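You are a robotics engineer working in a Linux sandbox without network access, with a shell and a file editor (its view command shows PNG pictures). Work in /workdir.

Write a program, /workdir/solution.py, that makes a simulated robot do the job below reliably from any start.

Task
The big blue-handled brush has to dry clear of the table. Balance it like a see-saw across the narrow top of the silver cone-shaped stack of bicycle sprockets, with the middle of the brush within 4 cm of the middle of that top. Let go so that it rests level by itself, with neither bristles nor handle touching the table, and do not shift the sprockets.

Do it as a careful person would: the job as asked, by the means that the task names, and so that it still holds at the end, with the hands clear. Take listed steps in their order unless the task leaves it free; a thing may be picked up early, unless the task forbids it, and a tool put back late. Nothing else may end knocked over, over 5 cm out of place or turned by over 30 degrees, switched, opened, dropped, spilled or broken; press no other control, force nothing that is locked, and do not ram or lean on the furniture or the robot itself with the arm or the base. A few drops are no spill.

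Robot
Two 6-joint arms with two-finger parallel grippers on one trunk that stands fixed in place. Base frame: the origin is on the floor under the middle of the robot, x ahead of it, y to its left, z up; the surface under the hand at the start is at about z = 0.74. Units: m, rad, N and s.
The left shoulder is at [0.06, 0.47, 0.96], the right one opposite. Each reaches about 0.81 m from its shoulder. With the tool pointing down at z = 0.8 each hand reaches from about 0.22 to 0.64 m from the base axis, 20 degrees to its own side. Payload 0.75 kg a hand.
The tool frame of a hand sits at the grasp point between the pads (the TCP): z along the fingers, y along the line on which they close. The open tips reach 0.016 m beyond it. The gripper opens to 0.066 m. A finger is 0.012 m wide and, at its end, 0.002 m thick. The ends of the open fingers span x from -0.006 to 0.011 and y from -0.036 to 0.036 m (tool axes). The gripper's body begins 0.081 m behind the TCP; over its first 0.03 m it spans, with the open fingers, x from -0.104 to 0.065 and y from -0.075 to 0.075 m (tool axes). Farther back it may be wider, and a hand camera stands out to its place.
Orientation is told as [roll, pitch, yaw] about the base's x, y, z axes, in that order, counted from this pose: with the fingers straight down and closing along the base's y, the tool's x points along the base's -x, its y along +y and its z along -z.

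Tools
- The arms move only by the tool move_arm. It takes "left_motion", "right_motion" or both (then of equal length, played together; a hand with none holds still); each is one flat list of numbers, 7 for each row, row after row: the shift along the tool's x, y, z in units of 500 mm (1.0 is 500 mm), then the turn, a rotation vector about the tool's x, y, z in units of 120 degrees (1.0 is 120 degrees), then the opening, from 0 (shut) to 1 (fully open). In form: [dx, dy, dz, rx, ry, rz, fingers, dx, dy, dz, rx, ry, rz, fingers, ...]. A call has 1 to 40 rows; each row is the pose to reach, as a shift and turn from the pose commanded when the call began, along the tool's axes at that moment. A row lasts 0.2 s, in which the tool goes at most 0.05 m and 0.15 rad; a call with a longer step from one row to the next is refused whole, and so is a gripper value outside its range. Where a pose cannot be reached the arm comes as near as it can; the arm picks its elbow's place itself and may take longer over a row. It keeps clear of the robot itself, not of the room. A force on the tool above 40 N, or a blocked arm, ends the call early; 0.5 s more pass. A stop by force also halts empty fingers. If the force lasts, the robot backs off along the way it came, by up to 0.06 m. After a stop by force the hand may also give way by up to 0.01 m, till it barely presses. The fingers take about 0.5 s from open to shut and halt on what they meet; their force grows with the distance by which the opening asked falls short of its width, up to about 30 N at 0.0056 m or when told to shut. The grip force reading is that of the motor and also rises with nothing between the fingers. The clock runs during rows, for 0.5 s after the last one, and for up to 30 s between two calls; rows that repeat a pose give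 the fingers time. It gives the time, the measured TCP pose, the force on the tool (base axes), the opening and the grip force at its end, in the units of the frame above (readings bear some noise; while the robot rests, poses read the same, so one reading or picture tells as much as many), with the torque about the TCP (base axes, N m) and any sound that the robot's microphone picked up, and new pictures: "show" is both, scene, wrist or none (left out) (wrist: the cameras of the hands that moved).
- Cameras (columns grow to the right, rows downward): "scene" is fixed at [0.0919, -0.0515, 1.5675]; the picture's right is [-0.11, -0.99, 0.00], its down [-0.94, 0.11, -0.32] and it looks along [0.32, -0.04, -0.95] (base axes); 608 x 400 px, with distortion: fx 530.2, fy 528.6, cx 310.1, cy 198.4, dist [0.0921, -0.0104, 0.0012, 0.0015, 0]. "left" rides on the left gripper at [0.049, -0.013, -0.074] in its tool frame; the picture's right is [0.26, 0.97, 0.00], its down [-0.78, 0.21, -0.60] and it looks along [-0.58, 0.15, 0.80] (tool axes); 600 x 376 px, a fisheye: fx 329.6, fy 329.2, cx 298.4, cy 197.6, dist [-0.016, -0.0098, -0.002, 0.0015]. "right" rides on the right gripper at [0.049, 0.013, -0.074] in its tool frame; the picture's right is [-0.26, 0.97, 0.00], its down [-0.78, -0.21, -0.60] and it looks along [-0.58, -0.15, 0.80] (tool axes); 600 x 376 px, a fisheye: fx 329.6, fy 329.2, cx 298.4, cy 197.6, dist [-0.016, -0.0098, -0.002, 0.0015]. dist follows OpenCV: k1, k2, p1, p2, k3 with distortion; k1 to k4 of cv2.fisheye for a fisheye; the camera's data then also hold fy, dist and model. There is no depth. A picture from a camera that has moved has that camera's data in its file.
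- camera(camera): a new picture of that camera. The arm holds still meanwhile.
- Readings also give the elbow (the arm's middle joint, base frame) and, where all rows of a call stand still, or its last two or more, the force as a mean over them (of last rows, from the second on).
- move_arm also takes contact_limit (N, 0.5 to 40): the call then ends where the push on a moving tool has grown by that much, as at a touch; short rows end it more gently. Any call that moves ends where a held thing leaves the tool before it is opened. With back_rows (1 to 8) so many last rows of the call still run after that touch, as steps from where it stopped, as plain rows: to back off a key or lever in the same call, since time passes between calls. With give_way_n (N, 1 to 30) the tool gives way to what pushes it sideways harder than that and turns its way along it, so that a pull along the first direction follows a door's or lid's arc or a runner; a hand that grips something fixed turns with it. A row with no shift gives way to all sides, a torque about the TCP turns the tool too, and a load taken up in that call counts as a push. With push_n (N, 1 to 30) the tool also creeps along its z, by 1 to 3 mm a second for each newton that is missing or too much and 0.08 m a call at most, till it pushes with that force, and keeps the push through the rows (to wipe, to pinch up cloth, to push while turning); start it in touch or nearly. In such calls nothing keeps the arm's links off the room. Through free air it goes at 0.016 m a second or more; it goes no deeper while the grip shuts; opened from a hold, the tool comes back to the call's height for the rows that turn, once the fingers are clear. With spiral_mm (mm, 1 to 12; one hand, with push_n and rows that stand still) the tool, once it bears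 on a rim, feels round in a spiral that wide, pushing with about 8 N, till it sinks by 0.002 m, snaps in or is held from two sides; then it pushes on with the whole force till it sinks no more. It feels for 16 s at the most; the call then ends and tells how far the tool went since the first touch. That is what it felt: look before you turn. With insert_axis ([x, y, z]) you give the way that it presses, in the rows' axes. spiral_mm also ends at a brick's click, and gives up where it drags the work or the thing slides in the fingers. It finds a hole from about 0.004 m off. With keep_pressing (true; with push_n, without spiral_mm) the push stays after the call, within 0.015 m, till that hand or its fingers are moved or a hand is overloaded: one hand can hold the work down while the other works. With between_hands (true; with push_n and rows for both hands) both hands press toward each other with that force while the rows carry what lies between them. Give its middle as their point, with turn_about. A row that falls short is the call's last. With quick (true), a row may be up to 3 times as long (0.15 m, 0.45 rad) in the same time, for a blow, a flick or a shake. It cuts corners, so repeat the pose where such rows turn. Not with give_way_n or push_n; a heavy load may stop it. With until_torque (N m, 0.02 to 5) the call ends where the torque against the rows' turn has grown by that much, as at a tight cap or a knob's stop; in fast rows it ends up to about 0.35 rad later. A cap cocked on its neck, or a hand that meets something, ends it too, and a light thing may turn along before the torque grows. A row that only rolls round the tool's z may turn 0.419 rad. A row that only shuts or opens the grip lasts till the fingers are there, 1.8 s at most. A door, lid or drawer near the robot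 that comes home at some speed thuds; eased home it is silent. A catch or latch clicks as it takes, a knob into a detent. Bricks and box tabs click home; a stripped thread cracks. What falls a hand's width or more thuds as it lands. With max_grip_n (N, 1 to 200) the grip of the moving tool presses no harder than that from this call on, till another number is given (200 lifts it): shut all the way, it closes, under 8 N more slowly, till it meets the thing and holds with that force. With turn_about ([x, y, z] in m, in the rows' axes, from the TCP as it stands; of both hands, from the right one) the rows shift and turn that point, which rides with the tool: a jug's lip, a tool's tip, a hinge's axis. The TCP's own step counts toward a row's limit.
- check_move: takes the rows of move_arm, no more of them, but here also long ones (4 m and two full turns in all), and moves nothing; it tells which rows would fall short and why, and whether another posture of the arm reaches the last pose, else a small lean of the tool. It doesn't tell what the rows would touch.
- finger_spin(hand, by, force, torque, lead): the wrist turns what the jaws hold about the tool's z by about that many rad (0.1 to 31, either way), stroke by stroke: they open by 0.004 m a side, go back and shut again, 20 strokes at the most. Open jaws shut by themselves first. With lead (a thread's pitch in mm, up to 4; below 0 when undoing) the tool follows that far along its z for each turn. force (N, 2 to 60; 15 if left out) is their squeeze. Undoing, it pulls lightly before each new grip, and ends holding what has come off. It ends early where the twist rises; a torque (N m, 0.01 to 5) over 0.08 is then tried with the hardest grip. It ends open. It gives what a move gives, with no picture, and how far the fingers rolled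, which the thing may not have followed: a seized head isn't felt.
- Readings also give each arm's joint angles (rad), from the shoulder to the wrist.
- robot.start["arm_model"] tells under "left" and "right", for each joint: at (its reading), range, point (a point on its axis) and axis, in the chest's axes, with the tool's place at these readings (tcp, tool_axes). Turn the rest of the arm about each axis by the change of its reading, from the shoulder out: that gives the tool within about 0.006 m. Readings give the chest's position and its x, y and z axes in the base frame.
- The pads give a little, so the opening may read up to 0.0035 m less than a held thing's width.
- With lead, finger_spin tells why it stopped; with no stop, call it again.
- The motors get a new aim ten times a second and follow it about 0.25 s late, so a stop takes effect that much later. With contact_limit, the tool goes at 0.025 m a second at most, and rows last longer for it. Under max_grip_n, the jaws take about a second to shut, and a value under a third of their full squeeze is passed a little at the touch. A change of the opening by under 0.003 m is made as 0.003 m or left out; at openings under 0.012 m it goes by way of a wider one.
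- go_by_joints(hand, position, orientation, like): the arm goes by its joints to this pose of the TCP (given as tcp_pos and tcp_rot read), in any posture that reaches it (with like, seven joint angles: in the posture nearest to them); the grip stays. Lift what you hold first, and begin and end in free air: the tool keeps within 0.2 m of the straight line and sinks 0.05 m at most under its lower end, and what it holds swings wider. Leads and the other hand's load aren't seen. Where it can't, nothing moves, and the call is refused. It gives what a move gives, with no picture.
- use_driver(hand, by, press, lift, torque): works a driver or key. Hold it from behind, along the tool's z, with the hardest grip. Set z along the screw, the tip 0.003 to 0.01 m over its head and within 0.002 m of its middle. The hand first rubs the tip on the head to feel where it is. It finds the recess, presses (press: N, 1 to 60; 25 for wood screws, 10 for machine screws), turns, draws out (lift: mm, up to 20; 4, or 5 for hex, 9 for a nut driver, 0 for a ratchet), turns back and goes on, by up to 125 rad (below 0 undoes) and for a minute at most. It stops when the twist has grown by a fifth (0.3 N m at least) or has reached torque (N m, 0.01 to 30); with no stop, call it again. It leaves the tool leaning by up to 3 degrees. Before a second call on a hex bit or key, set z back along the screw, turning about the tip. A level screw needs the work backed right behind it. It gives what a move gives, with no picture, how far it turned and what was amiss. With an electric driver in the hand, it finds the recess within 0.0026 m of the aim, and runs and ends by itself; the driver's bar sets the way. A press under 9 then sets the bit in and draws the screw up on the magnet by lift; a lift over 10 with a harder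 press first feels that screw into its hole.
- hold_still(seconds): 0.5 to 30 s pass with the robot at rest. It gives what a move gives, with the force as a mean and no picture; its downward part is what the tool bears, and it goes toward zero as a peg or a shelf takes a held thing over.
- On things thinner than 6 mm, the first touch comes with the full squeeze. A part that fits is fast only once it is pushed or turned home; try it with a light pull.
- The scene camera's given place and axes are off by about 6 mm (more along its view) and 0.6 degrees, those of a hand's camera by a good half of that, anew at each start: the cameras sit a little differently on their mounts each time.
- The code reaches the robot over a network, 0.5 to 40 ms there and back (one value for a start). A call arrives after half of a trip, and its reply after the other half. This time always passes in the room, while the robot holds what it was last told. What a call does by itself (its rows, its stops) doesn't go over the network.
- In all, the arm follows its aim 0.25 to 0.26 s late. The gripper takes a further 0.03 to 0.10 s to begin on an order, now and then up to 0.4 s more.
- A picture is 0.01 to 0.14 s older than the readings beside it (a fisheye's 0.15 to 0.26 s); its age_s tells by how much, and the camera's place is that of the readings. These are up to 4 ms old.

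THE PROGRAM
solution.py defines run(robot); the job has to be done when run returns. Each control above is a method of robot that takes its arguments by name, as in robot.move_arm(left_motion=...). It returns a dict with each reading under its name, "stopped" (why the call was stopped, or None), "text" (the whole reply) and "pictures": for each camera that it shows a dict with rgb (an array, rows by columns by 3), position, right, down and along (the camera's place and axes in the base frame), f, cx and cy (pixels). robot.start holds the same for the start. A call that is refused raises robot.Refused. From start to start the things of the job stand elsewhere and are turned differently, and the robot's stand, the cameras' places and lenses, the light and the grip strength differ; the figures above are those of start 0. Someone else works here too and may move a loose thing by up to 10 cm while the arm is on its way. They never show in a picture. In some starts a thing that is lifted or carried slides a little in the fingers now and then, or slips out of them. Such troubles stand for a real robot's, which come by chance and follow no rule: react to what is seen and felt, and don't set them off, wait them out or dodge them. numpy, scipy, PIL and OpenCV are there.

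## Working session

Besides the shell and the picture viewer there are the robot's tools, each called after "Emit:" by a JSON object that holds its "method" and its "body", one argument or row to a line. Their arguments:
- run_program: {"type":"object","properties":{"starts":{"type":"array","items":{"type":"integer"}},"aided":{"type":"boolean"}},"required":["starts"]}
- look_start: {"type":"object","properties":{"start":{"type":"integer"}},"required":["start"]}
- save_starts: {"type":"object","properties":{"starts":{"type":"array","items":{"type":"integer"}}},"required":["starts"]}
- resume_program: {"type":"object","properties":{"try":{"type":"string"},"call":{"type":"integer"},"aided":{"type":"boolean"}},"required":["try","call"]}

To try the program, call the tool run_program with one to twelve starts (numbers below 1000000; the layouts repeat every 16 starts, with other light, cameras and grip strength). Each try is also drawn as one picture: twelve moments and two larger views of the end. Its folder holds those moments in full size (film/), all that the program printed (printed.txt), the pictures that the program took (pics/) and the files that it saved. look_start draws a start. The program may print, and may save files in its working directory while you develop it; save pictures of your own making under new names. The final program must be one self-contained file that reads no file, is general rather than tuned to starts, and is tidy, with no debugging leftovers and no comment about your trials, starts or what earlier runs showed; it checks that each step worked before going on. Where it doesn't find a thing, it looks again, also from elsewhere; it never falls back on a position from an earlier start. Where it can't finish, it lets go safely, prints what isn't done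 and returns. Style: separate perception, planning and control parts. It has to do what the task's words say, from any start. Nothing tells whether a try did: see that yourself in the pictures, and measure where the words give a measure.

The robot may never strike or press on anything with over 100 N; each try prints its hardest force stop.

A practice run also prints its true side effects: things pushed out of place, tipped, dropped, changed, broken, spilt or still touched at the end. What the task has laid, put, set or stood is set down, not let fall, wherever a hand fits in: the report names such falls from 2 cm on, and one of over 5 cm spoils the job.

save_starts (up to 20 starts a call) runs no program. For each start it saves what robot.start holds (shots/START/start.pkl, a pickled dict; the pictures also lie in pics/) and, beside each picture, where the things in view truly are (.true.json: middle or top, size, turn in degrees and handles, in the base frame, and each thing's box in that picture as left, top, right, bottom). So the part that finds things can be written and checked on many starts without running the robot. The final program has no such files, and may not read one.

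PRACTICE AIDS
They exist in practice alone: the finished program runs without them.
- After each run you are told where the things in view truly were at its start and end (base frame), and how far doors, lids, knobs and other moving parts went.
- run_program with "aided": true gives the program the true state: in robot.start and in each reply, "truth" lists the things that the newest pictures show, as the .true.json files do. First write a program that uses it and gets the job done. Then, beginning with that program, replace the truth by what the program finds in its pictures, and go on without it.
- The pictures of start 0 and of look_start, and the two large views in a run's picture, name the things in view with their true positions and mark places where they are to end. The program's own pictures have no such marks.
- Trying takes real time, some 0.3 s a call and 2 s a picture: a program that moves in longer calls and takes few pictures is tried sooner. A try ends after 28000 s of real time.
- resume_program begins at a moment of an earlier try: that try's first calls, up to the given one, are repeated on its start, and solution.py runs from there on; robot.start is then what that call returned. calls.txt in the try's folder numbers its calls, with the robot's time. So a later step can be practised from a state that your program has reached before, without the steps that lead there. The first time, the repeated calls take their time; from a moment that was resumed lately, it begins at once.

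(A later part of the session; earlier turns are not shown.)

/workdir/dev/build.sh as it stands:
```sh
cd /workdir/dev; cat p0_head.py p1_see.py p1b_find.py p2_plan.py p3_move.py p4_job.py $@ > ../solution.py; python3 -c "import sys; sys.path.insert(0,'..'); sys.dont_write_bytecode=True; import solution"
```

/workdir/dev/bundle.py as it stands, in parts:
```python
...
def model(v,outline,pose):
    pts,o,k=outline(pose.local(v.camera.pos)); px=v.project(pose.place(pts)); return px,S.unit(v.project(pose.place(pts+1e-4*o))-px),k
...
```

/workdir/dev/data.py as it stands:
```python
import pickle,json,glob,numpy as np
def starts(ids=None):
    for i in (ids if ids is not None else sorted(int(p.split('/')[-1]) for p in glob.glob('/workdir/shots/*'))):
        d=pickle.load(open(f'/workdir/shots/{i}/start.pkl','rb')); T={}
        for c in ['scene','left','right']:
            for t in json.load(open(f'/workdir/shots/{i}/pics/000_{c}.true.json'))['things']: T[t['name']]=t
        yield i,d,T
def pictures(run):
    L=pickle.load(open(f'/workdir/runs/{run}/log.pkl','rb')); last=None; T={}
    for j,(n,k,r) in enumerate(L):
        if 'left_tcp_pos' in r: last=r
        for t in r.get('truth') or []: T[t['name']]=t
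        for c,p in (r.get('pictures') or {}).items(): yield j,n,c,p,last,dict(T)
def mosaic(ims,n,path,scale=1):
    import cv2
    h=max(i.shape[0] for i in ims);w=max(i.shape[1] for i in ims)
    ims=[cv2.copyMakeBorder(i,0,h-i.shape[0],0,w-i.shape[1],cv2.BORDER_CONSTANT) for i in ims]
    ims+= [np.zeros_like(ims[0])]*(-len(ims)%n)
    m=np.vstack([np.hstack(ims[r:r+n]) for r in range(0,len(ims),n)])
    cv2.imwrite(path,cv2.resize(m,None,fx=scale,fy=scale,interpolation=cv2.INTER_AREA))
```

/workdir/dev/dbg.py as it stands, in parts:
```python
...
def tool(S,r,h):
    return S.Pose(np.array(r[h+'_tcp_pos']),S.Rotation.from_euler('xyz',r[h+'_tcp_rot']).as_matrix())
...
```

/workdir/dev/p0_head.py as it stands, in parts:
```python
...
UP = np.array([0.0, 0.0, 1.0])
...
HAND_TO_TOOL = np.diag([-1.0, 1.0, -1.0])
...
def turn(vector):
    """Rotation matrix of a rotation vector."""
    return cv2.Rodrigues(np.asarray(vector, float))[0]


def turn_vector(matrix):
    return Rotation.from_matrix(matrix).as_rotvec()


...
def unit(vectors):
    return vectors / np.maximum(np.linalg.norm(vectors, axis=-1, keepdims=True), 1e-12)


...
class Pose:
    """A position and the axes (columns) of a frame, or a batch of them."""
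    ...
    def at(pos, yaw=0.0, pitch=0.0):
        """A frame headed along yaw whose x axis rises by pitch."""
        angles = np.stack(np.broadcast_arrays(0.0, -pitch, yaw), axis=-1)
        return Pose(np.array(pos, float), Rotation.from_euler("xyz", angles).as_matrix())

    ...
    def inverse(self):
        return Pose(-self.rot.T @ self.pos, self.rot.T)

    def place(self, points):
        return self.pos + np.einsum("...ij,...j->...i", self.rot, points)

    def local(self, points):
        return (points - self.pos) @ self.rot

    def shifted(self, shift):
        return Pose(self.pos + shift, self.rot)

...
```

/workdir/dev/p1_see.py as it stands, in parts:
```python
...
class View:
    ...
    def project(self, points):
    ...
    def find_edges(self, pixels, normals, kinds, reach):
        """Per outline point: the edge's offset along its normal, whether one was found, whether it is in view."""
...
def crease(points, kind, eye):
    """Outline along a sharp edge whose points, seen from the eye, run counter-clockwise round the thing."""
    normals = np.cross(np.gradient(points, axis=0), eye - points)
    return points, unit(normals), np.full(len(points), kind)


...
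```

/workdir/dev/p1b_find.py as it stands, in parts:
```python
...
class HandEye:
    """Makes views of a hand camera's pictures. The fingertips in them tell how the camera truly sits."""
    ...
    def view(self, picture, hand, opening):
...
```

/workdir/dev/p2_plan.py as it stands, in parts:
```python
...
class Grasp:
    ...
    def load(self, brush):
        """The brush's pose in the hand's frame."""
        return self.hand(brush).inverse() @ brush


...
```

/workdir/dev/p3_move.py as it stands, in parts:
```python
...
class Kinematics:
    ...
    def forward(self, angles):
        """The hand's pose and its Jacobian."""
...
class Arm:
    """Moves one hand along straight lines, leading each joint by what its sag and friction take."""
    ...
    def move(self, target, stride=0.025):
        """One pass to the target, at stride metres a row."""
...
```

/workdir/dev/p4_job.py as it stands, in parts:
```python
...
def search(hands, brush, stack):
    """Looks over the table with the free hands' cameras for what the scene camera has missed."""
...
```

View /workdir/pics/m.png

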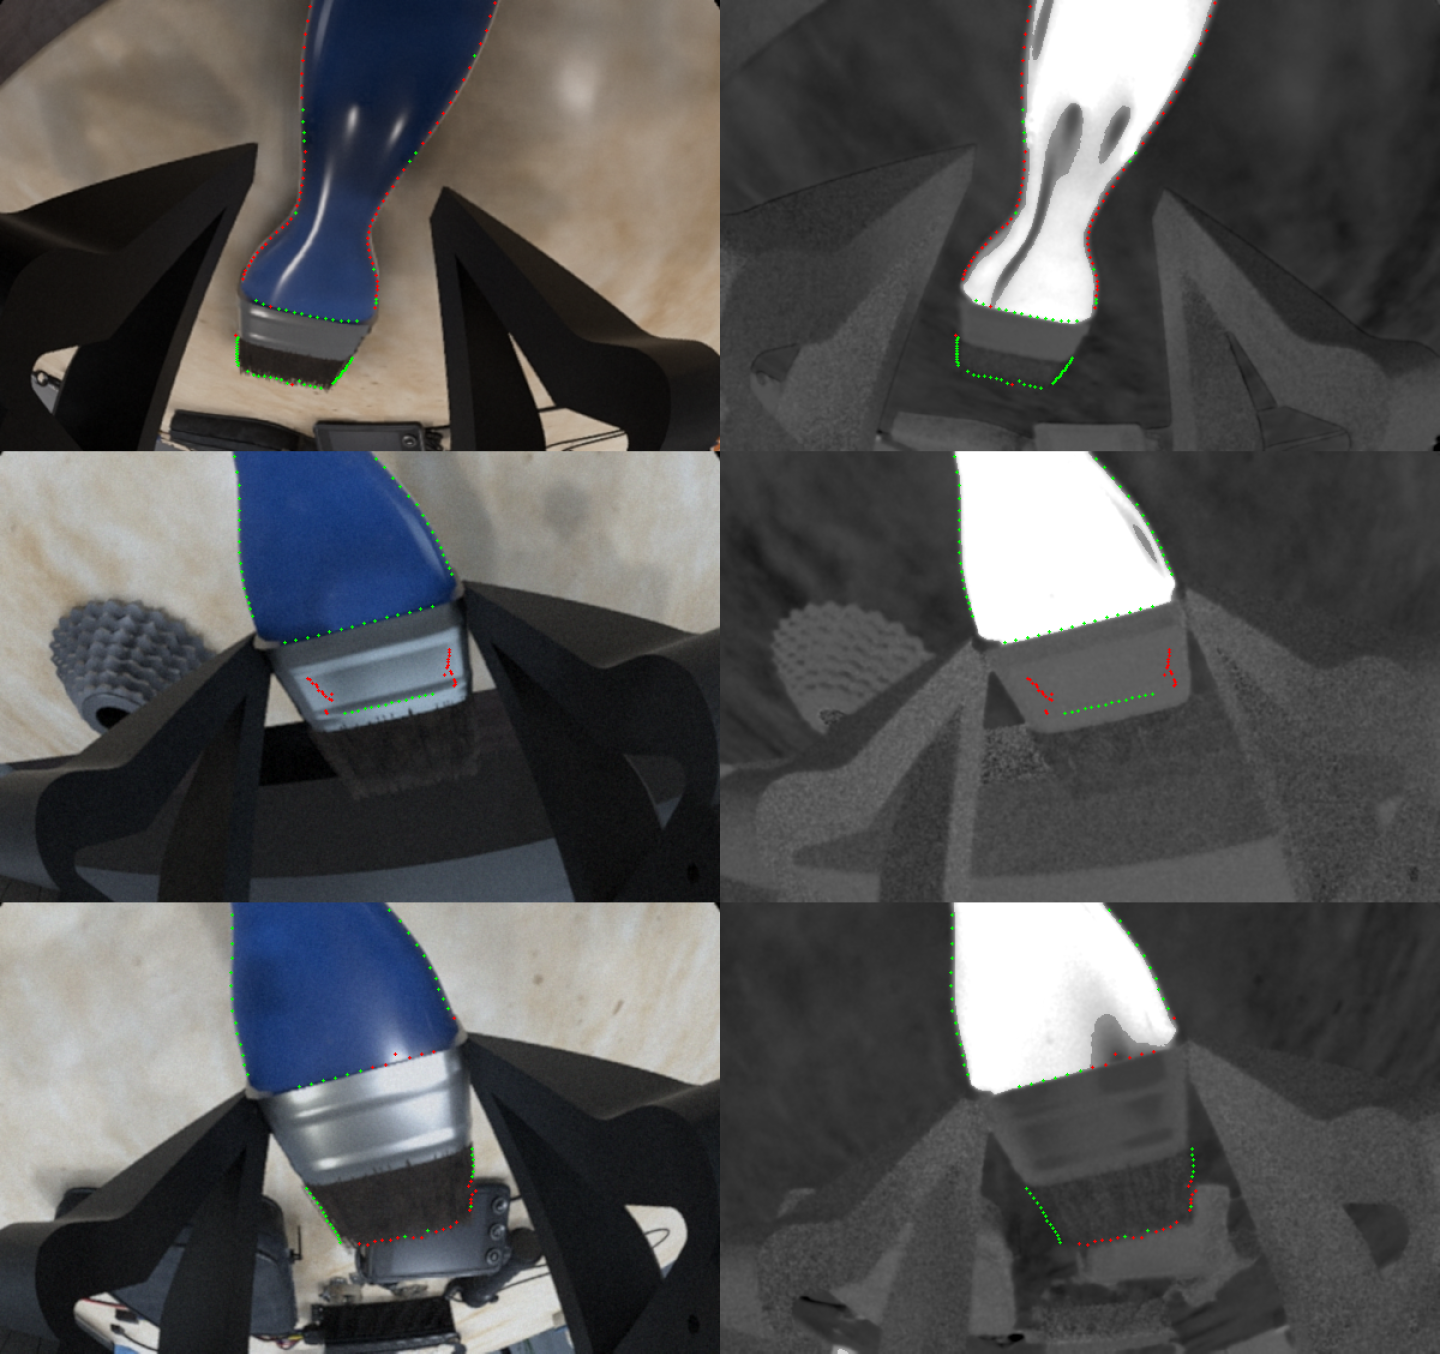

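```bash
cd /workdir/dev; cat > fe.py <<'E'
from data import *; from dbg import *
S=load(); np.set_printoptions(precision=1,suppress=True,linewidth=200)
rows=[]
for run in sorted(glob.glob('/workdir/runs/00[89]_*')):
    L=pickle.load(open(run+'/log.pkl','rb')); eyes={s:S.HandEye() for s in('left','right')}; n0=0
    for j,(n,k,r) in enumerate(L[1:],1):
        for cam,p in (r.get('pictures') or {}).items():
            if cam=='scene': continue
            v=eyes[cam].view(p,tool(S,r,cam),r[cam+'_gripper_width'])
            if L[j+1][0]!='note:fit_brush' or not L[j+1][1]['ok'] or L[j+1][1]['fit'][2]<0.85: continue
            n0+=1
            if n0>14: continue
            B=S.Pose(*L[j+1][1]['fit'][:2]); eye=B.local(v.camera.pos)
            span=np.linspace(-1,1,12)[:,None]; pts=np.array([0.056,0,S.FERRULE_TOP])+span*[0,-0.017,0]
            pts,o,kk=S.crease(pts,S.DARK,eye); px=v.project(B.place(pts)); nn=S.unit(v.project(B.place(pts+1e-4*o))-px)
            sc=np.sum((v.project(B.place(pts+[1e-3,0,0]))-px)*nn,axis=1)
            off,ok,iv=v.find_edges(px,nn,kk,int(max(3,0.004*330/np.linalg.norm(eye))))
            if ok.sum()>5: rows.append((*eye*1000,np.median((off/sc)[ok])+56,ok.sum(),np.median(abs(sc))))
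            else: rows.append((*eye*1000,np.nan,ok.sum(),np.median(abs(sc))))
rows=np.array(rows); rows=rows[np.argsort((rows[:,0]-56)/rows[:,2])]; print(rows[::3]); print(np.isnan(rows[:,3]).mean())
g=~np.isnan(rows[:,3]); t=(rows[g,0]-56)/rows[g,2]; print(np.polyfit(t,rows[g,3],1))
E
python3 fe.py
```

```text
[[ -97.8   14.3   68.1   52.1   10.     0.7]
 [-101.9    3.6   72.7   52.1   10.     0.7]
 [-104.2    4.7   74.5   51.8   12.     0.7]
 [-106.    -5.7   92.4   53.    11.     0.8]
 [-104.    -8.1   92.2   53.    12.     0.9]
 [-106.1    1.6   98.8   53.1   12.     0.9]
 [ -36.7   -9.3   66.2   52.7   12.     1.6]
 [ -36.1   -9.1   67.    52.3   12.     1.6]
 [ -37.7  -18.4   69.1   52.8   12.     1.6]
 [ -38.7   10.4   70.2   52.5   12.     1.6]
 [ -40.7  -14.1   72.7   52.6   12.     1.6]
 [-139.2   33.3  189.9   53.7   12.     0.8]
 [-137.4   34.9  193.1   53.5   12.     0.8]
 [ -39.7  -17.9   96.7   53.1   12.     1.7]
 [ -36.9    2.7   94.    53.2   12.     1.8]
 [-132.4   31.2  196.7   53.7   12.     0.9]
 [ -34.8    2.3   96.2   53.2   12.     1.8]
 [ -18.9    8.4   85.1   52.9   12.     2.2]
 [ -18.5    8.4   85.2   52.7   12.     2.2]
 [ -17.3   10.9   88.7   52.9   12.     2.2]
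 [ -17.    11.1   88.9   52.8   12.     2.2]
 [ -92.6  -10.4  206.9   53.4   12.     1.1]
 [ -24.8   12.7  114.    53.2   12.     1.9]
 [ -83.    12.3  203.3   53.7   12.     1.1]
 [ -48.2  -20.6  155.2   52.7   12.     1.5]
 [ -79.8   -9.4  205.7   53.2   12.     1.1]
 [ -73.     6.1  199.4   53.7   12.     1.2]
 [ -73.6    7.3  201.7   53.7   12.     1.2]
 [ -15.3    8.4  114.1   52.9   12.     2.1]
 [ -57.3   24.8  205.    53.5   12.     1.2]
 [   9.2   13.    93.9   53.2   12.     2.9]
 [   9.     6.3   99.2   53.1   11.     2.8]
 [   9.4    6.5   99.3   53.1   11.     2.8]
 [   3.5   12.4  120.8   53.1   12.     2.4]
 [   5.6    5.3  124.8   53.    12.     2.3]
 [  -3.6  -24.4  215.6   53.8   11.     1.5]
 [  85.7  -29.1  197.    53.5   12.     1.7]
 [  77.3  -12.1   84.1   54.5    6.     3.9]
 [  79.5  -18.9   84.4   53.9    7.     3.8]
 [  88.8  -10.2  111.2   53.6   12.     2.8]]
0.008403361344537815
[ 0.8 53.8]
```

```bash
cd /workdir/dev; cat > tr.py <<'E'
import sys; from data import *; from dbg import *
S=load(); np.set_printoptions(precision=3,suppress=True,linewidth=200)
for run in sys.argv[1:]:
    L=pickle.load(open(f'/workdir/runs/{run}/log.pkl','rb')); prev={}; c=0; print('==',run)
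    for j,(n,k,r) in enumerate(L):
        if n=='note:grasp': print('   GRASP',k['side'],k['g'])
        if n.startswith('note'): continue
        c+=j>0
        for t in r.get('truth') or []:
            if t['name'] in('degreasing brush','freewheel'):
                p=np.array(t['centre'])
                if p[2]<0.785 and (t['name'] not in prev or np.linalg.norm(prev[t['name']]-p)>0.008): print(c,n[-40:],t['name'][:5],p,t['yaw'],r['t']); prev[t['name']]=p
E
python3 tr.py 008_start0 008_start20 009_start{2,3,9,10,13,23,24,28}; cat e7.py; cat ../runs/010_start13/printed.txt | cut -c1-400 | head -20
```

```text
== 008_start0
0 start degre [ 0.385 -0.129  0.748] 14.0 0.0
0 start freew [0.425 0.001 0.757] -92.0 0.0
   GRASP right (-0.033, 1, 0.26)
27 ove_arm:advance/balance/_let_go/_mv/move degre [ 0.426 -0.002  0.782] 67.0 35.2
== 008_start20
0 start degre [ 0.414 -0.235  0.748] -48.0 0.0
0 start freew [0.445 0.073 0.757] 119.0 0.0
   GRASP right (0.03, 1, 0.0)
7 advance/_pk/pick/_line_up/reach/_mv/move degre [ 0.425 -0.181  0.748] -45.0 13.3
   GRASP right (0.03, 1, 0.0)
29 move_arm:advance/lay/reach/_mv/move degre [0.322 0.002 0.755] -80.0 42.2
   GRASP left (0.03, 1, 0.26)
58 ove_arm:advance/balance/_let_go/_mv/move degre [0.444 0.077 0.782] -47.0 80.1
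== 009_start2
0 start degre [ 0.359 -0.111  0.748] -176.0 0.0
0 start freew [0.272 0.029 0.757] 29.0 0.0
   GRASP right (0.03, 1, 0.26)
29 move_arm:advance/lay/reach/_mv/move degre [ 0.382 -0.277  0.758] 31.0 45.3
30 move_arm:advance/lay/_let_go/_mv/move degre [ 0.386 -0.273  0.749] 30.0 46.6
   GRASP right (0.03, 1, 0.26)
   GRASP right (0.03, 1, 0.26)
75 ove_arm:advance/balance/_let_go/_mv/move degre [0.274 0.027 0.783] 81.0 103.6
== 009_start3
0 start degre [ 0.359 -0.263  0.748] -28.0 0.0
0 start freew [0.345 0.18  0.757] -11.0 0.0
   GRASP right (0.03, 1, 0.0)
7 advance/_pk/pick/_line_up/reach/_mv/move degre [ 0.367 -0.166  0.748] -24.0 13.8
   GRASP right (0.03, 1, 0.0)
27 move_arm:advance/lay/reach/_mv/move degre [ 0.295 -0.003  0.762] -83.0 40.9
28 move_arm:advance/lay/_let_go/_mv/move degre [ 0.294 -0.004  0.748] -84.0 42.4
   GRASP left (0.03, 1, 0.26)
58 ove_arm:advance/balance/_let_go/_mv/move degre [0.347 0.178 0.783] -42.0 80.7
== 009_start9
0 start degre [ 0.347 -0.133  0.748] 42.0 0.0
0 start freew [0.42  0.022 0.757] -7.0 0.0
   GRASP right (-0.033, 1, 0.26)
8 advance/_pk/pick/_line_up/reach/_mv/move degre [ 0.298 -0.158  0.748] 43.0 14.2
   GRASP right (0.03, 1, -0.26)
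35 ove_arm:advance/balance/_let_go/_mv/move degre [0.418 0.03  0.783] -89.0 48.8
== 009_start10
0 start degre [ 0.291 -0.143  0.748] -149.0 0.0
0 start freew [0.395 0.116 0.757] 14.0 0.0
   GRASP right (0.03, -1, 0.0)
18 move_arm:advance/lay/reach/_mv/move degre [ 0.279 -0.013  0.764] -89.0 24.6
20 move_arm:advance/lay/_let_go/_mv/move degre [ 0.28  -0.015  0.749] -89.0 26.7
   GRASP left (0.03, 1, 0.26)
29 advance/_pk/pick/_line_up/reach/_mv/move degre [ 0.264 -0.086  0.748] -88.0 45.4
   GRASP left (0.03, 1, 0.26)
54 ove_arm:advance/balance/_let_go/_mv/move degre [0.392 0.113 0.783] -46.0 81.0
== 009_start13
0 start degre [ 0.31  -0.193  0.748] -117.0 0.0
0 start freew [0.31  0.151 0.757] 28.0 0.0
   GRASP right (0.03, -1, 0.0)
21 move_arm:advance/lay/reach/_mv/move degre [ 0.254 -0.016  0.764] -82.0 27.3
23 move_arm:advance/lay/_let_go/_mv/move degre [ 0.254 -0.018  0.75 ] -82.0 29.3
   GRASP left (0.03, 1, 0.26)
32 advance/_pk/pick/_line_up/reach/_mv/move degre [ 0.206 -0.073  0.748] -84.0 47.6
   GRASP left (0.03, 1, 0.26)
   GRASP left (0.03, 1, 0.26)
   GRASP left (0.03, 1, 0.26)
   GRASP left (0.03, 1, 0.26)
   GRASP left (0.03, 1, 0.26)
   GRASP left (0.03, 1, 0.26)
   GRASP left (0.03, 1, 0.26)
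   GRASP left (0.03, 1, 0.26)
== 009_start23
0 start degre [ 0.298 -0.107  0.748] -28.0 0.0
0 start freew [0.302 0.19  0.757] 30.0 0.0
   GRASP left (-0.033, 1, 0.26)
   GRASP left (-0.033, 1, 0.26)
   GRASP left (-0.033, 1, 0.26)
   GRASP left (-0.033, 1, 0.26)
   GRASP left (-0.033, 1, 0.26)
   GRASP left (-0.033, 1, 0.26)
   GRASP left (-0.033, 1, 0.26)
   GRASP left (-0.033, 1, 0.26)
   GRASP left (-0.033, 1, 0.26)
   GRASP left (-0.033, 1, 0.26)
== 009_start24
0 start degre [ 0.28  -0.139  0.748] -43.0 0.0
0 start freew [0.315 0.118 0.757] -38.0 0.0
   GRASP right (-0.033, 1, 0.26)
8 advance/_pk/pick/_line_up/reach/_mv/move degre [ 0.313 -0.19   0.748] -41.0 15.9
9 m:advance/_pk/pick/_line_up/look/picture degre [ 0.321 -0.201  0.748] -41.0 16.6
   GRASP right (-0.033, 1, 0.26)
37 ove_arm:advance/balance/_let_go/_mv/move degre [0.315 0.115 0.782] 64.0 55.5
== 009_start28
0 start degre [ 0.31  -0.143  0.748] 33.0 0.0
0 start freew [0.32  0.064 0.757] 35.0 0.0
   GRASP right (0.03, 1, -0.26)
25 move_arm:advance/balance/reach/_mv/move degre [0.314 0.069 0.784] -76.0 31.8
def run(robot):
    arms=[Arm(robot,s) for s in ('left','right')]
    for a in arms: a.move(Pose.at([0.33,np.sign(a.shoulder[1])*0.47,0.93]),0.035)
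    a=arms[0]; first=True
    for y in (-0.05,0.12,0.25):
      for yaw in (0,-45,-90,-135,-180,45):
        out=[]
        for tilt in (-0.26,0,0.26):
            a0=Pose.at([0.3,y,0.76],np.radians(yaw),tilt); cur=a.model.forward(a.aim)[0]
            ps=[a0.shifted(0.1*UP),a0]+[a0.shifted([-0.01*i,0,0]) for i in range(1,25)]
            rows=[]
            for p in ps:
                st=cur.inverse()@p; rows+=[*HAND_TO_TOOL@st.pos/0.5,*HAND_TO_TOOL@turn_vector(st.rot)/np.radians(120),1]
            r=robot.check_move(left_motion=[float(x) for x in rows])
            if first: print(r); first=False
            import re
            m=re.findall(r'row (\d+): ([^;]*)',r['text']); m=[x for x in m if int(x[0])>1]
            out.append((round(0.3-0.01*(int(m[0][0])-2),2),m[0][1][-12:]) if m else None)
        print(y,yaw,out)
{'stopped': None, 'text': "left hand would fall short: row 13, 14, 15, 16, 17, 18, 19, 20, 21, 22, 23, 24, 25, 26 (row 13: the arm would meet the robot's body; short by 0.005 m and 0.0 rad; no clear posture reaches the last pose from here)", 'left hand would fall short': "row 13, 14, 15, 16, 17, 18, 19, 20, 21, 22, 23, 24, 25, 26 (row 13: the arm would meet the robot's body; short by 0.005 m and 0
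-0.05 0 [(0.19, "robot's body"), (0.23, "robot's body"), (0.26, "robot's body")]
-0.05 -45 [None, (0.24, "robot's body"), (0.25, "robot's body")]
-0.05 -90 [None, (0.25, "robot's body"), (0.25, "robot's body")]
-0.05 -135 [(0.28, "robot's body"), (0.24, "robot's body"), (0.22, "robot's body")]
-0.05 -180 [(0.3, "robot's body"), (0.2, "robot's body"), (0.19, "robot's body")]
-0.05 45 [(0.22, "robot's body"), (0.24, "robot's body"), (0.25, "robot's body")]
0.12 0 [(0.19, "robot's body"), (0.23, "robot's body"), (0.26, "robot's body")]
0.12 -45 [(0.22, "robot's body"), (0.24, "robot's body"), (0.25, "robot's body")]
0.12 -90 [(0.25, "robot's body"), (0.25, "robot's body"), (0.25, "robot's body")]
0.12 -135 [(0.28, "robot's body"), (0.24, "robot's body"), (0.22, "robot's body")]
0.12 -180 [(0.3, "robot's body"), (0.2, "robot's body"), (0.19, "robot's body")]
0.12 45 [(0.22, "robot's body"), (0.23, "robot's body"), (0.25, "robot's body")]
0.25 0 [(0.19, "robot's body"), (0.23, "robot's body"), (0.26, "robot's body")]
0.25 -45 [(0.22, "robot's body"), (0.24, "robot's body"), (0.25, "robot's body")]
0.25 -90 [(0.25, "robot's body"), (0.25, "robot's body"), (0.25, "robot's body")]
0.25 -135 [(0.28, "robot's body"), (0.24, "robot's body"), (0.22, "robot's body")]
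0.25 -180 [(0.3, "robot's body"), (0.2, "robot's body"), (0.19, "robot's body")]
0.25 45 [(0.22, "robot's body"), (0.24, "robot's body"), (0.25, "robot's body")]
```

```bash
cd /workdir/dev; cat > e8.py <<'E'
def run(robot):
    import re,pickle
    arms=[Arm(robot,s) for s in ('left','right')]
    for a in arms: a.move(Pose.at([0.33,np.sign(a.shoulder[1])*0.47,0.93]),0.035)
    a=arms[0]; out=[]
    cases=[(y,z,yaw,tilt,0,1) for y in (0.05,) for z in (0.76,0.785,0.81,0.85) for yaw in (30,0,-30,-60,-90,-120,-150,-180) for tilt in (-30,-15,0,15,30)]
    cases+=[(0.05,0.76,-90,0,roll,o) for roll in (-25,-15,-8,0,8,15,25) for o in (1,0.5)]
    cases+=[(y,0.76,yaw,0,0,1) for y in (-0.05,0.2,0.3,0.35,0.4) for yaw in (0,-90)]
    for y,z,yaw,tilt,roll,o in cases:
        a0=Pose.at([0.32,y,z],np.radians(yaw),np.radians(tilt))@Pose(np.zeros(3),turn([np.radians(roll),0,0])); cur=a.model.forward(a.aim)[0]
        ps=[a0.shifted(0.08*UP),a0]+[a0.shifted([-0.006*i,0,0]) for i in range(1,36)]
        rows=[]
        for p in ps:
            st=cur.inverse()@p; rows+=[*HAND_TO_TOOL@st.pos/0.5,*HAND_TO_TOOL@turn_vector(st.rot)/np.radians(120),o]
        r=robot.check_move(left_motion=[float(x) for x in rows])
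        out.append(((y,z,yaw,tilt,roll,o),r['text']))
    pickle.dump(out,open('map.pkl','wb'))
E
bash build.sh e8.py
```

```text
(no output)
```

Emit:
{"method": "run_program", "body": {
  "starts": [13],
  "aided": true
}}

```text
start 13: the program ran to its end; ended at 6 s after 186 calls; force stops 0; side effects: none; picture: runs/011_start13/film.png
truly, at the start (base frame, m): degreasing brush middle [0.31, -0.193, 0.748], turned -117.0 degrees; freewheel middle [0.31, 0.151, 0.757], turned 28.0 degrees; freewheel sprockets middle [0.31, 0.151, 0.752], turned to 0.0 degrees (shut 0.0, open 360.0); zip slider middle [0.558, -0.237, 0.765], slid to 0.0 (shut 0.0, open 0.197); grease brush middle [0.33, 0.27, 0.746], turned -10.0 degrees; handlebar display middle [0.533, -0.131, 0.767], turned -90.0 degrees; plus key middle [0.516, -0.104, 0.785], slid to -0.0 (shut 0.0, open 0.002); power key middle [0.503, -0.106, 0.771], slid to -0.0 (shut 0.0, open 0.002); minus key middle [0.49, -0.108, 0.757], slid to -0.0 (shut 0.0, open 0.002); case lid middle [0.668, -0.312, 0.78], turned to -0.0 degrees (shut 0.0, open 170.0); display lead middle [0.523, -0.011, 0.752]; zip case middle [0.668, -0.312, 0.754], turned -78.0 degrees; display plug middle [0.525, 0.346, 0.744], turned 180.0 degrees; hose clamp middle [0.699, -0.161, 0.75], turned -90.0 degrees; axle plate middle [0.701, -0.167, 0.742], turned -90.0 degrees; hose clamp middle [0.669, -0.096, 0.75], turned -90.0 degrees
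truly, at the end (base frame, m): degreasing brush middle [0.31, -0.193, 0.748], turned -117.0 degrees; freewheel middle [0.31, 0.151, 0.757], turned 28.0 degrees; grease brush middle [0.33, 0.27, 0.746], turned -10.0 degrees; display plug middle [0.525, 0.346, 0.744], turned 180.0 degrees; zip slider middle [0.558, -0.237, 0.765], slid to 0.0 (shut 0.0, open 0.197); freewheel sprockets middle [0.31, 0.151, 0.752], turned to 0.0 degrees (shut 0.0, open 360.0); case lid middle [0.668, -0.312, 0.78], turned to -0.0 degrees (shut 0.0, open 170.0); handlebar display middle [0.533, -0.131, 0.767], turned -90.0 degrees; zip case middle [0.668, -0.312, 0.754], turned -78.0 degrees; cut-off brake middle [0.568, -0.758, 0.756], turned -90.0 degrees; minus key middle [0.49, -0.108, 0.757], slid to -0.0 (shut 0.0, open 0.002); power key middle [0.503, -0.106, 0.771], slid to -0.0 (shut 0.0, open 0.002); plus key middle [0.516, -0.104, 0.785], slid to -0.0 (shut 0.0, open 0.002)
truly, parts that move: freewheel sprockets turns from 0 (shut) to 360 (open) degrees: 0 at the start, 0 to 0 on the way, 0 at the end; zip slider slides from 0 (shut) to 197 (open) mm: 0 at the start, 0 to 0 on the way, 0 at the end; plus key slides from 0 (shut) to 2 (open) mm: -0 at the start, -0 to -0 on the way, -0 at the end; power key slides from 0 (shut) to 2 (open) mm: -0 at the start, -0 to -0 on the way, -0 at the end; minus key slides from 0 (shut) to 2 (open) mm: -0 at the start, -0 to -0 on the way, -0 at the end; case lid turns from 0 (shut) to 170 (open) degrees: -0 at the start, -0 to -0 on the way, -0 at the end
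```

```bash
cd /workdir/dev; cat > m1.py <<'E'
import pickle,re,collections
out=pickle.load(open('/workdir/runs/011_start13/map.pkl','rb')); D={}
for c,t in out:
    m=re.search(r'fall short: row ([\d, ]+) \(row (\d+): ([^;]*)',t)
    if not m: D[c]='  -- '; continue
    rows=[int(x) for x in m.group(1).split(',')]; f=38
    while f-1 in rows: f-=1
    D[c]=f"{0.32-0.006*(f-2):.3f}"+(' ' if 'body' in t and rows[0]==f else '*')
for z in (0.76,0.785,0.81,0.85):
    print('z',z)
    for yaw in (30,0,-30,-60,-90,-120,-150,-180): print(f'{yaw:5d}',*[D[(0.05,z,yaw,t,0,1)] for t in (-30,-15,0,15,30)])
for c in D:
    if c[4] or c[5]!=1 or c[0]!=0.05: print(c,D[c],end=' | ')
E
python3 m1.py
```

```text
z 0.76
   30 0.206  0.218  0.230  0.242  0.266 
    0 0.182  0.188  0.236  0.260  0.272 
  -30 0.206  0.218  0.230  0.254  0.266 
  -60 0.230  0.236  0.248  0.260  0.272 
  -90 0.248  0.248  0.248  0.248  0.248 
 -120 0.272  0.260  0.248  0.236  0.230 
 -150 0.320  0.296  0.230  0.212  0.206 
 -180 0.320  0.308  0.200  0.188  0.326*
z 0.785
   30 0.206  0.218  0.230  0.236  0.254 
    0 0.188  0.188  0.200  0.212  0.272 
  -30 0.206  0.218  0.230  0.236  0.266 
  -60 0.224  0.230  0.242  0.248  0.254 
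  -90 0.236  0.236  0.230  0.236  0.236 
 -120 0.272  0.242  0.236  0.230  0.224 
 -150 0.320  0.236  0.224  0.212  0.206 
 -180 0.320  0.212  0.200  0.188  0.326*
z 0.81
   30 0.206  0.206  0.212  0.224  0.242 
    0 0.188  0.188  0.188  0.200  0.218 
  -30 0.206  0.206  0.218  0.224  0.242 
  -60 0.218  0.224  0.230  0.236  0.248 
  -90 0.230  0.230  0.230  0.230  0.230 
 -120 0.242  0.236  0.230  0.224  0.218 
 -150 0.242  0.224  0.212  0.206  0.200 
 -180 0.218  0.200  0.194  0.182  0.326*
z 0.85
   30 0.200  0.200  0.200  0.194  0.194 
    0 0.182  0.188  0.182  0.182  0.176 
  -30 0.200  0.200  0.200  0.194  0.194 
  -60 0.206* 0.212  0.212  0.206  0.206 
  -90 0.206  0.212  0.212  0.212  0.212 
 -120 0.200  0.206  0.206  0.206  0.206 
 -150 0.188  0.188  0.194  0.200  0.200 
 -180 0.170  0.170  0.176  0.182  0.326*
(0.05, 0.76, -90, 0, -25, 1) 0.212  | (0.05, 0.76, -90, 0, -25, 0.5) 0.212  | (0.05, 0.76, -90, 0, -15, 1) 0.218  | (0.05, 0.76, -90, 0, -15, 0.5) 0.218  | (0.05, 0.76, -90, 0, -8, 1) 0.224  | (0.05, 0.76, -90, 0, -8, 0.5) 0.224  | (0.05, 0.76, -90, 0, 0, 0.5) 0.248  | (0.05, 0.76, -90, 0, 8, 1) 0.260  | (0.05, 0.76, -90, 0, 8, 0.5) 0.260  | (0.05, 0.76, -90, 0, 15, 1) 0.272  | (0.05, 0.76, -90, 0, 15, 0.5) 0.272  | (0.05, 0.76, -90, 0, 25, 1) 0.284  | (0.05, 0.76, -90, 0, 25, 0.5) 0.284  | (-0.05, 0.76, 0, 0, 0, 1) 0.230  | (-0.05, 0.76, -90, 0, 0, 1) 0.248  | (0.2, 0.76, 0, 0, 0, 1) 0.230  | (0.2, 0.76, -90, 0, 0, 1) 0.248  | (0.3, 0.76, 0, 0, 0, 1) 0.230  | (0.3, 0.76, -90, 0, 0, 1) 0.248  | (0.35, 0.76, 0, 0, 0, 1) 0.230  | (0.35, 0.76, -90, 0, 0, 1) 0.248  | (0.4, 0.76, 0, 0, 0, 1) 0.230  | (0.4, 0.76, -90, 0, 0, 1) 0.248  | 
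```

```bash
cd /workdir/dev; python3 - <<'E'
import pickle,re
L=pickle.load(open('/workdir/runs/009_start13/log.pkl','rb')); c=0; n0=0
for j,(n,k,r) in enumerate(L[1:],1):
    if n=='note:target': t=k
    if n.startswith('note'): continue
    c+=1
    if 36<=c<=52 and 'left_tcp_pos' in r: print(c,n[-45:],t['pos'].round(3),r['left_tcp_pos'],len(k.get('left_motion',[]))//7,[ (kk,str(v)[:260]) for kk,v in r.items() if 'reach' in kk or 'reach' in str(v)[:400] and kk not in('text','pictures','truth')])
print(list(r.keys()))
E
```

```text
36 move_arm:survey/step_aside/travel/_mv/move [0.33 0.47 0.93] [0.3285, 0.4681, 0.93] 17 []
38 move_arm:advance/inspect/travel/_mv/move [ 0.196 -0.006  0.871] [0.1982, -0.0028, 0.8697] 17 []
39 move_arm:advance/inspect/look/picture [ 0.196 -0.006  0.871] [0.1982, -0.0043, 0.8694] 1 []
40 move_arm:advance/_pk/pick/travel/_mv/move [ 0.2   -0.096  0.84 ] [0.2014, -0.0924, 0.8505] 6 [('left hand out of reach, approached as far as the arm can', "row 6 (row 6: the arm would meet the robot's body; short by 0.011 m and 0.017 rad)")]
41 _arm:advance/_pk/pick/_line_up/reach/_mv/move [ 0.2   -0.096  0.791] [0.2013, -0.0926, 0.85] 5 [('left hand out of reach, approached as far as the arm can', "row 1 (row 1: the arm would meet the robot's body; short by 0.012 m and 0.0 rad)")]
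42 _arm:advance/_pk/pick/_line_up/reach/_mv/move [ 0.2   -0.096  0.791] [0.2013, -0.0926, 0.85] 5 [('left hand out of reach, approached as far as the arm can', "row 1 (row 1: the arm would meet the robot's body; short by 0.012 m and 0.0 rad)")]
43 _arm:advance/_pk/pick/_line_up/reach/_mv/move [ 0.2   -0.096  0.791] [0.2013, -0.0926, 0.85] 5 [('left hand out of reach, approached as far as the arm can', "row 1 (row 1: the arm would meet the robot's body; short by 0.012 m and 0.0 rad)")]
44 ve_arm:advance/_pk/pick/_line_up/look/picture [ 0.2   -0.096  0.791] [0.2013, -0.0925, 0.85] 1 []
45 _arm:advance/_pk/pick/_line_up/reach/_mv/move [ 0.2   -0.095  0.792] [0.2013, -0.0925, 0.85] 5 [('left hand out of reach, approached as far as the arm can', "row 1 (row 1: the arm would meet the robot's body; short by 0.011 m and 0.0 rad)")]
46 _arm:advance/_pk/pick/_line_up/reach/_mv/move [ 0.2   -0.095  0.792] [0.2013, -0.0925, 0.85] 5 [('left hand out of reach, approached as far as the arm can', "row 1 (row 1: the arm would meet the robot's body; short by 0.012 m and 0.0 rad)")]
47 _arm:advance/_pk/pick/_line_up/reach/_mv/move [ 0.2   -0.095  0.792] [0.2013, -0.0925, 0.85] 5 [('left hand out of reach, approached as far as the arm can', "row 1 (row 1: the arm would meet the robot's body; short by 0.011 m and 0.0 rad)")]
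48 ve_arm:advance/_pk/pick/_line_up/look/picture [ 0.2   -0.095  0.792] [0.2013, -0.0925, 0.85] 1 []
49 _arm:advance/_pk/pick/_line_up/reach/_mv/move [ 0.2   -0.094  0.794] [0.2013, -0.0925, 0.85] 5 [('left hand out of reach, approached as far as the arm can', "row 1 (row 1: the arm would meet the robot's body; short by 0.011 m and 0.0 rad)")]
50 _arm:advance/_pk/pick/_line_up/reach/_mv/move [ 0.2   -0.094  0.794] [0.2013, -0.0925, 0.85] 5 [('left hand out of reach, approached as far as the arm can', "row 1 (row 1: the arm would meet the robot's body; short by 0.011 m and 0.0 rad)")]
51 _arm:advance/_pk/pick/_line_up/reach/_mv/move [ 0.2   -0.094  0.794] [0.2013, -0.0925, 0.85] 5 [('left hand out of reach, approached as far as the arm can', "row 1 (row 1: the arm would meet the robot's body; short by 0.011 m and 0.0 rad)")]
52 ve_arm:advance/_pk/pick/_line_up/look/picture [ 0.2   -0.094  0.794] [0.2013, -0.0925, 0.85] 1 []
['stopped', 'text', 't', 'left_tcp_pos', 'left_tcp_rot', 'left_force', 'left_torque', 'left_gripper_width', 'left_grasp_force', 'left_joint angles', 'left_elbow', 'right_tcp_pos', 'right_tcp_rot', 'right_force', 'right_torque', 'right_gripper_width', 'right_grasp_force', 'right_joint angles', 'right_elbow', "left joints allow a turn about the tool's z of", 'chest position', 'chest axes', 'truth', 'pictures']
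```

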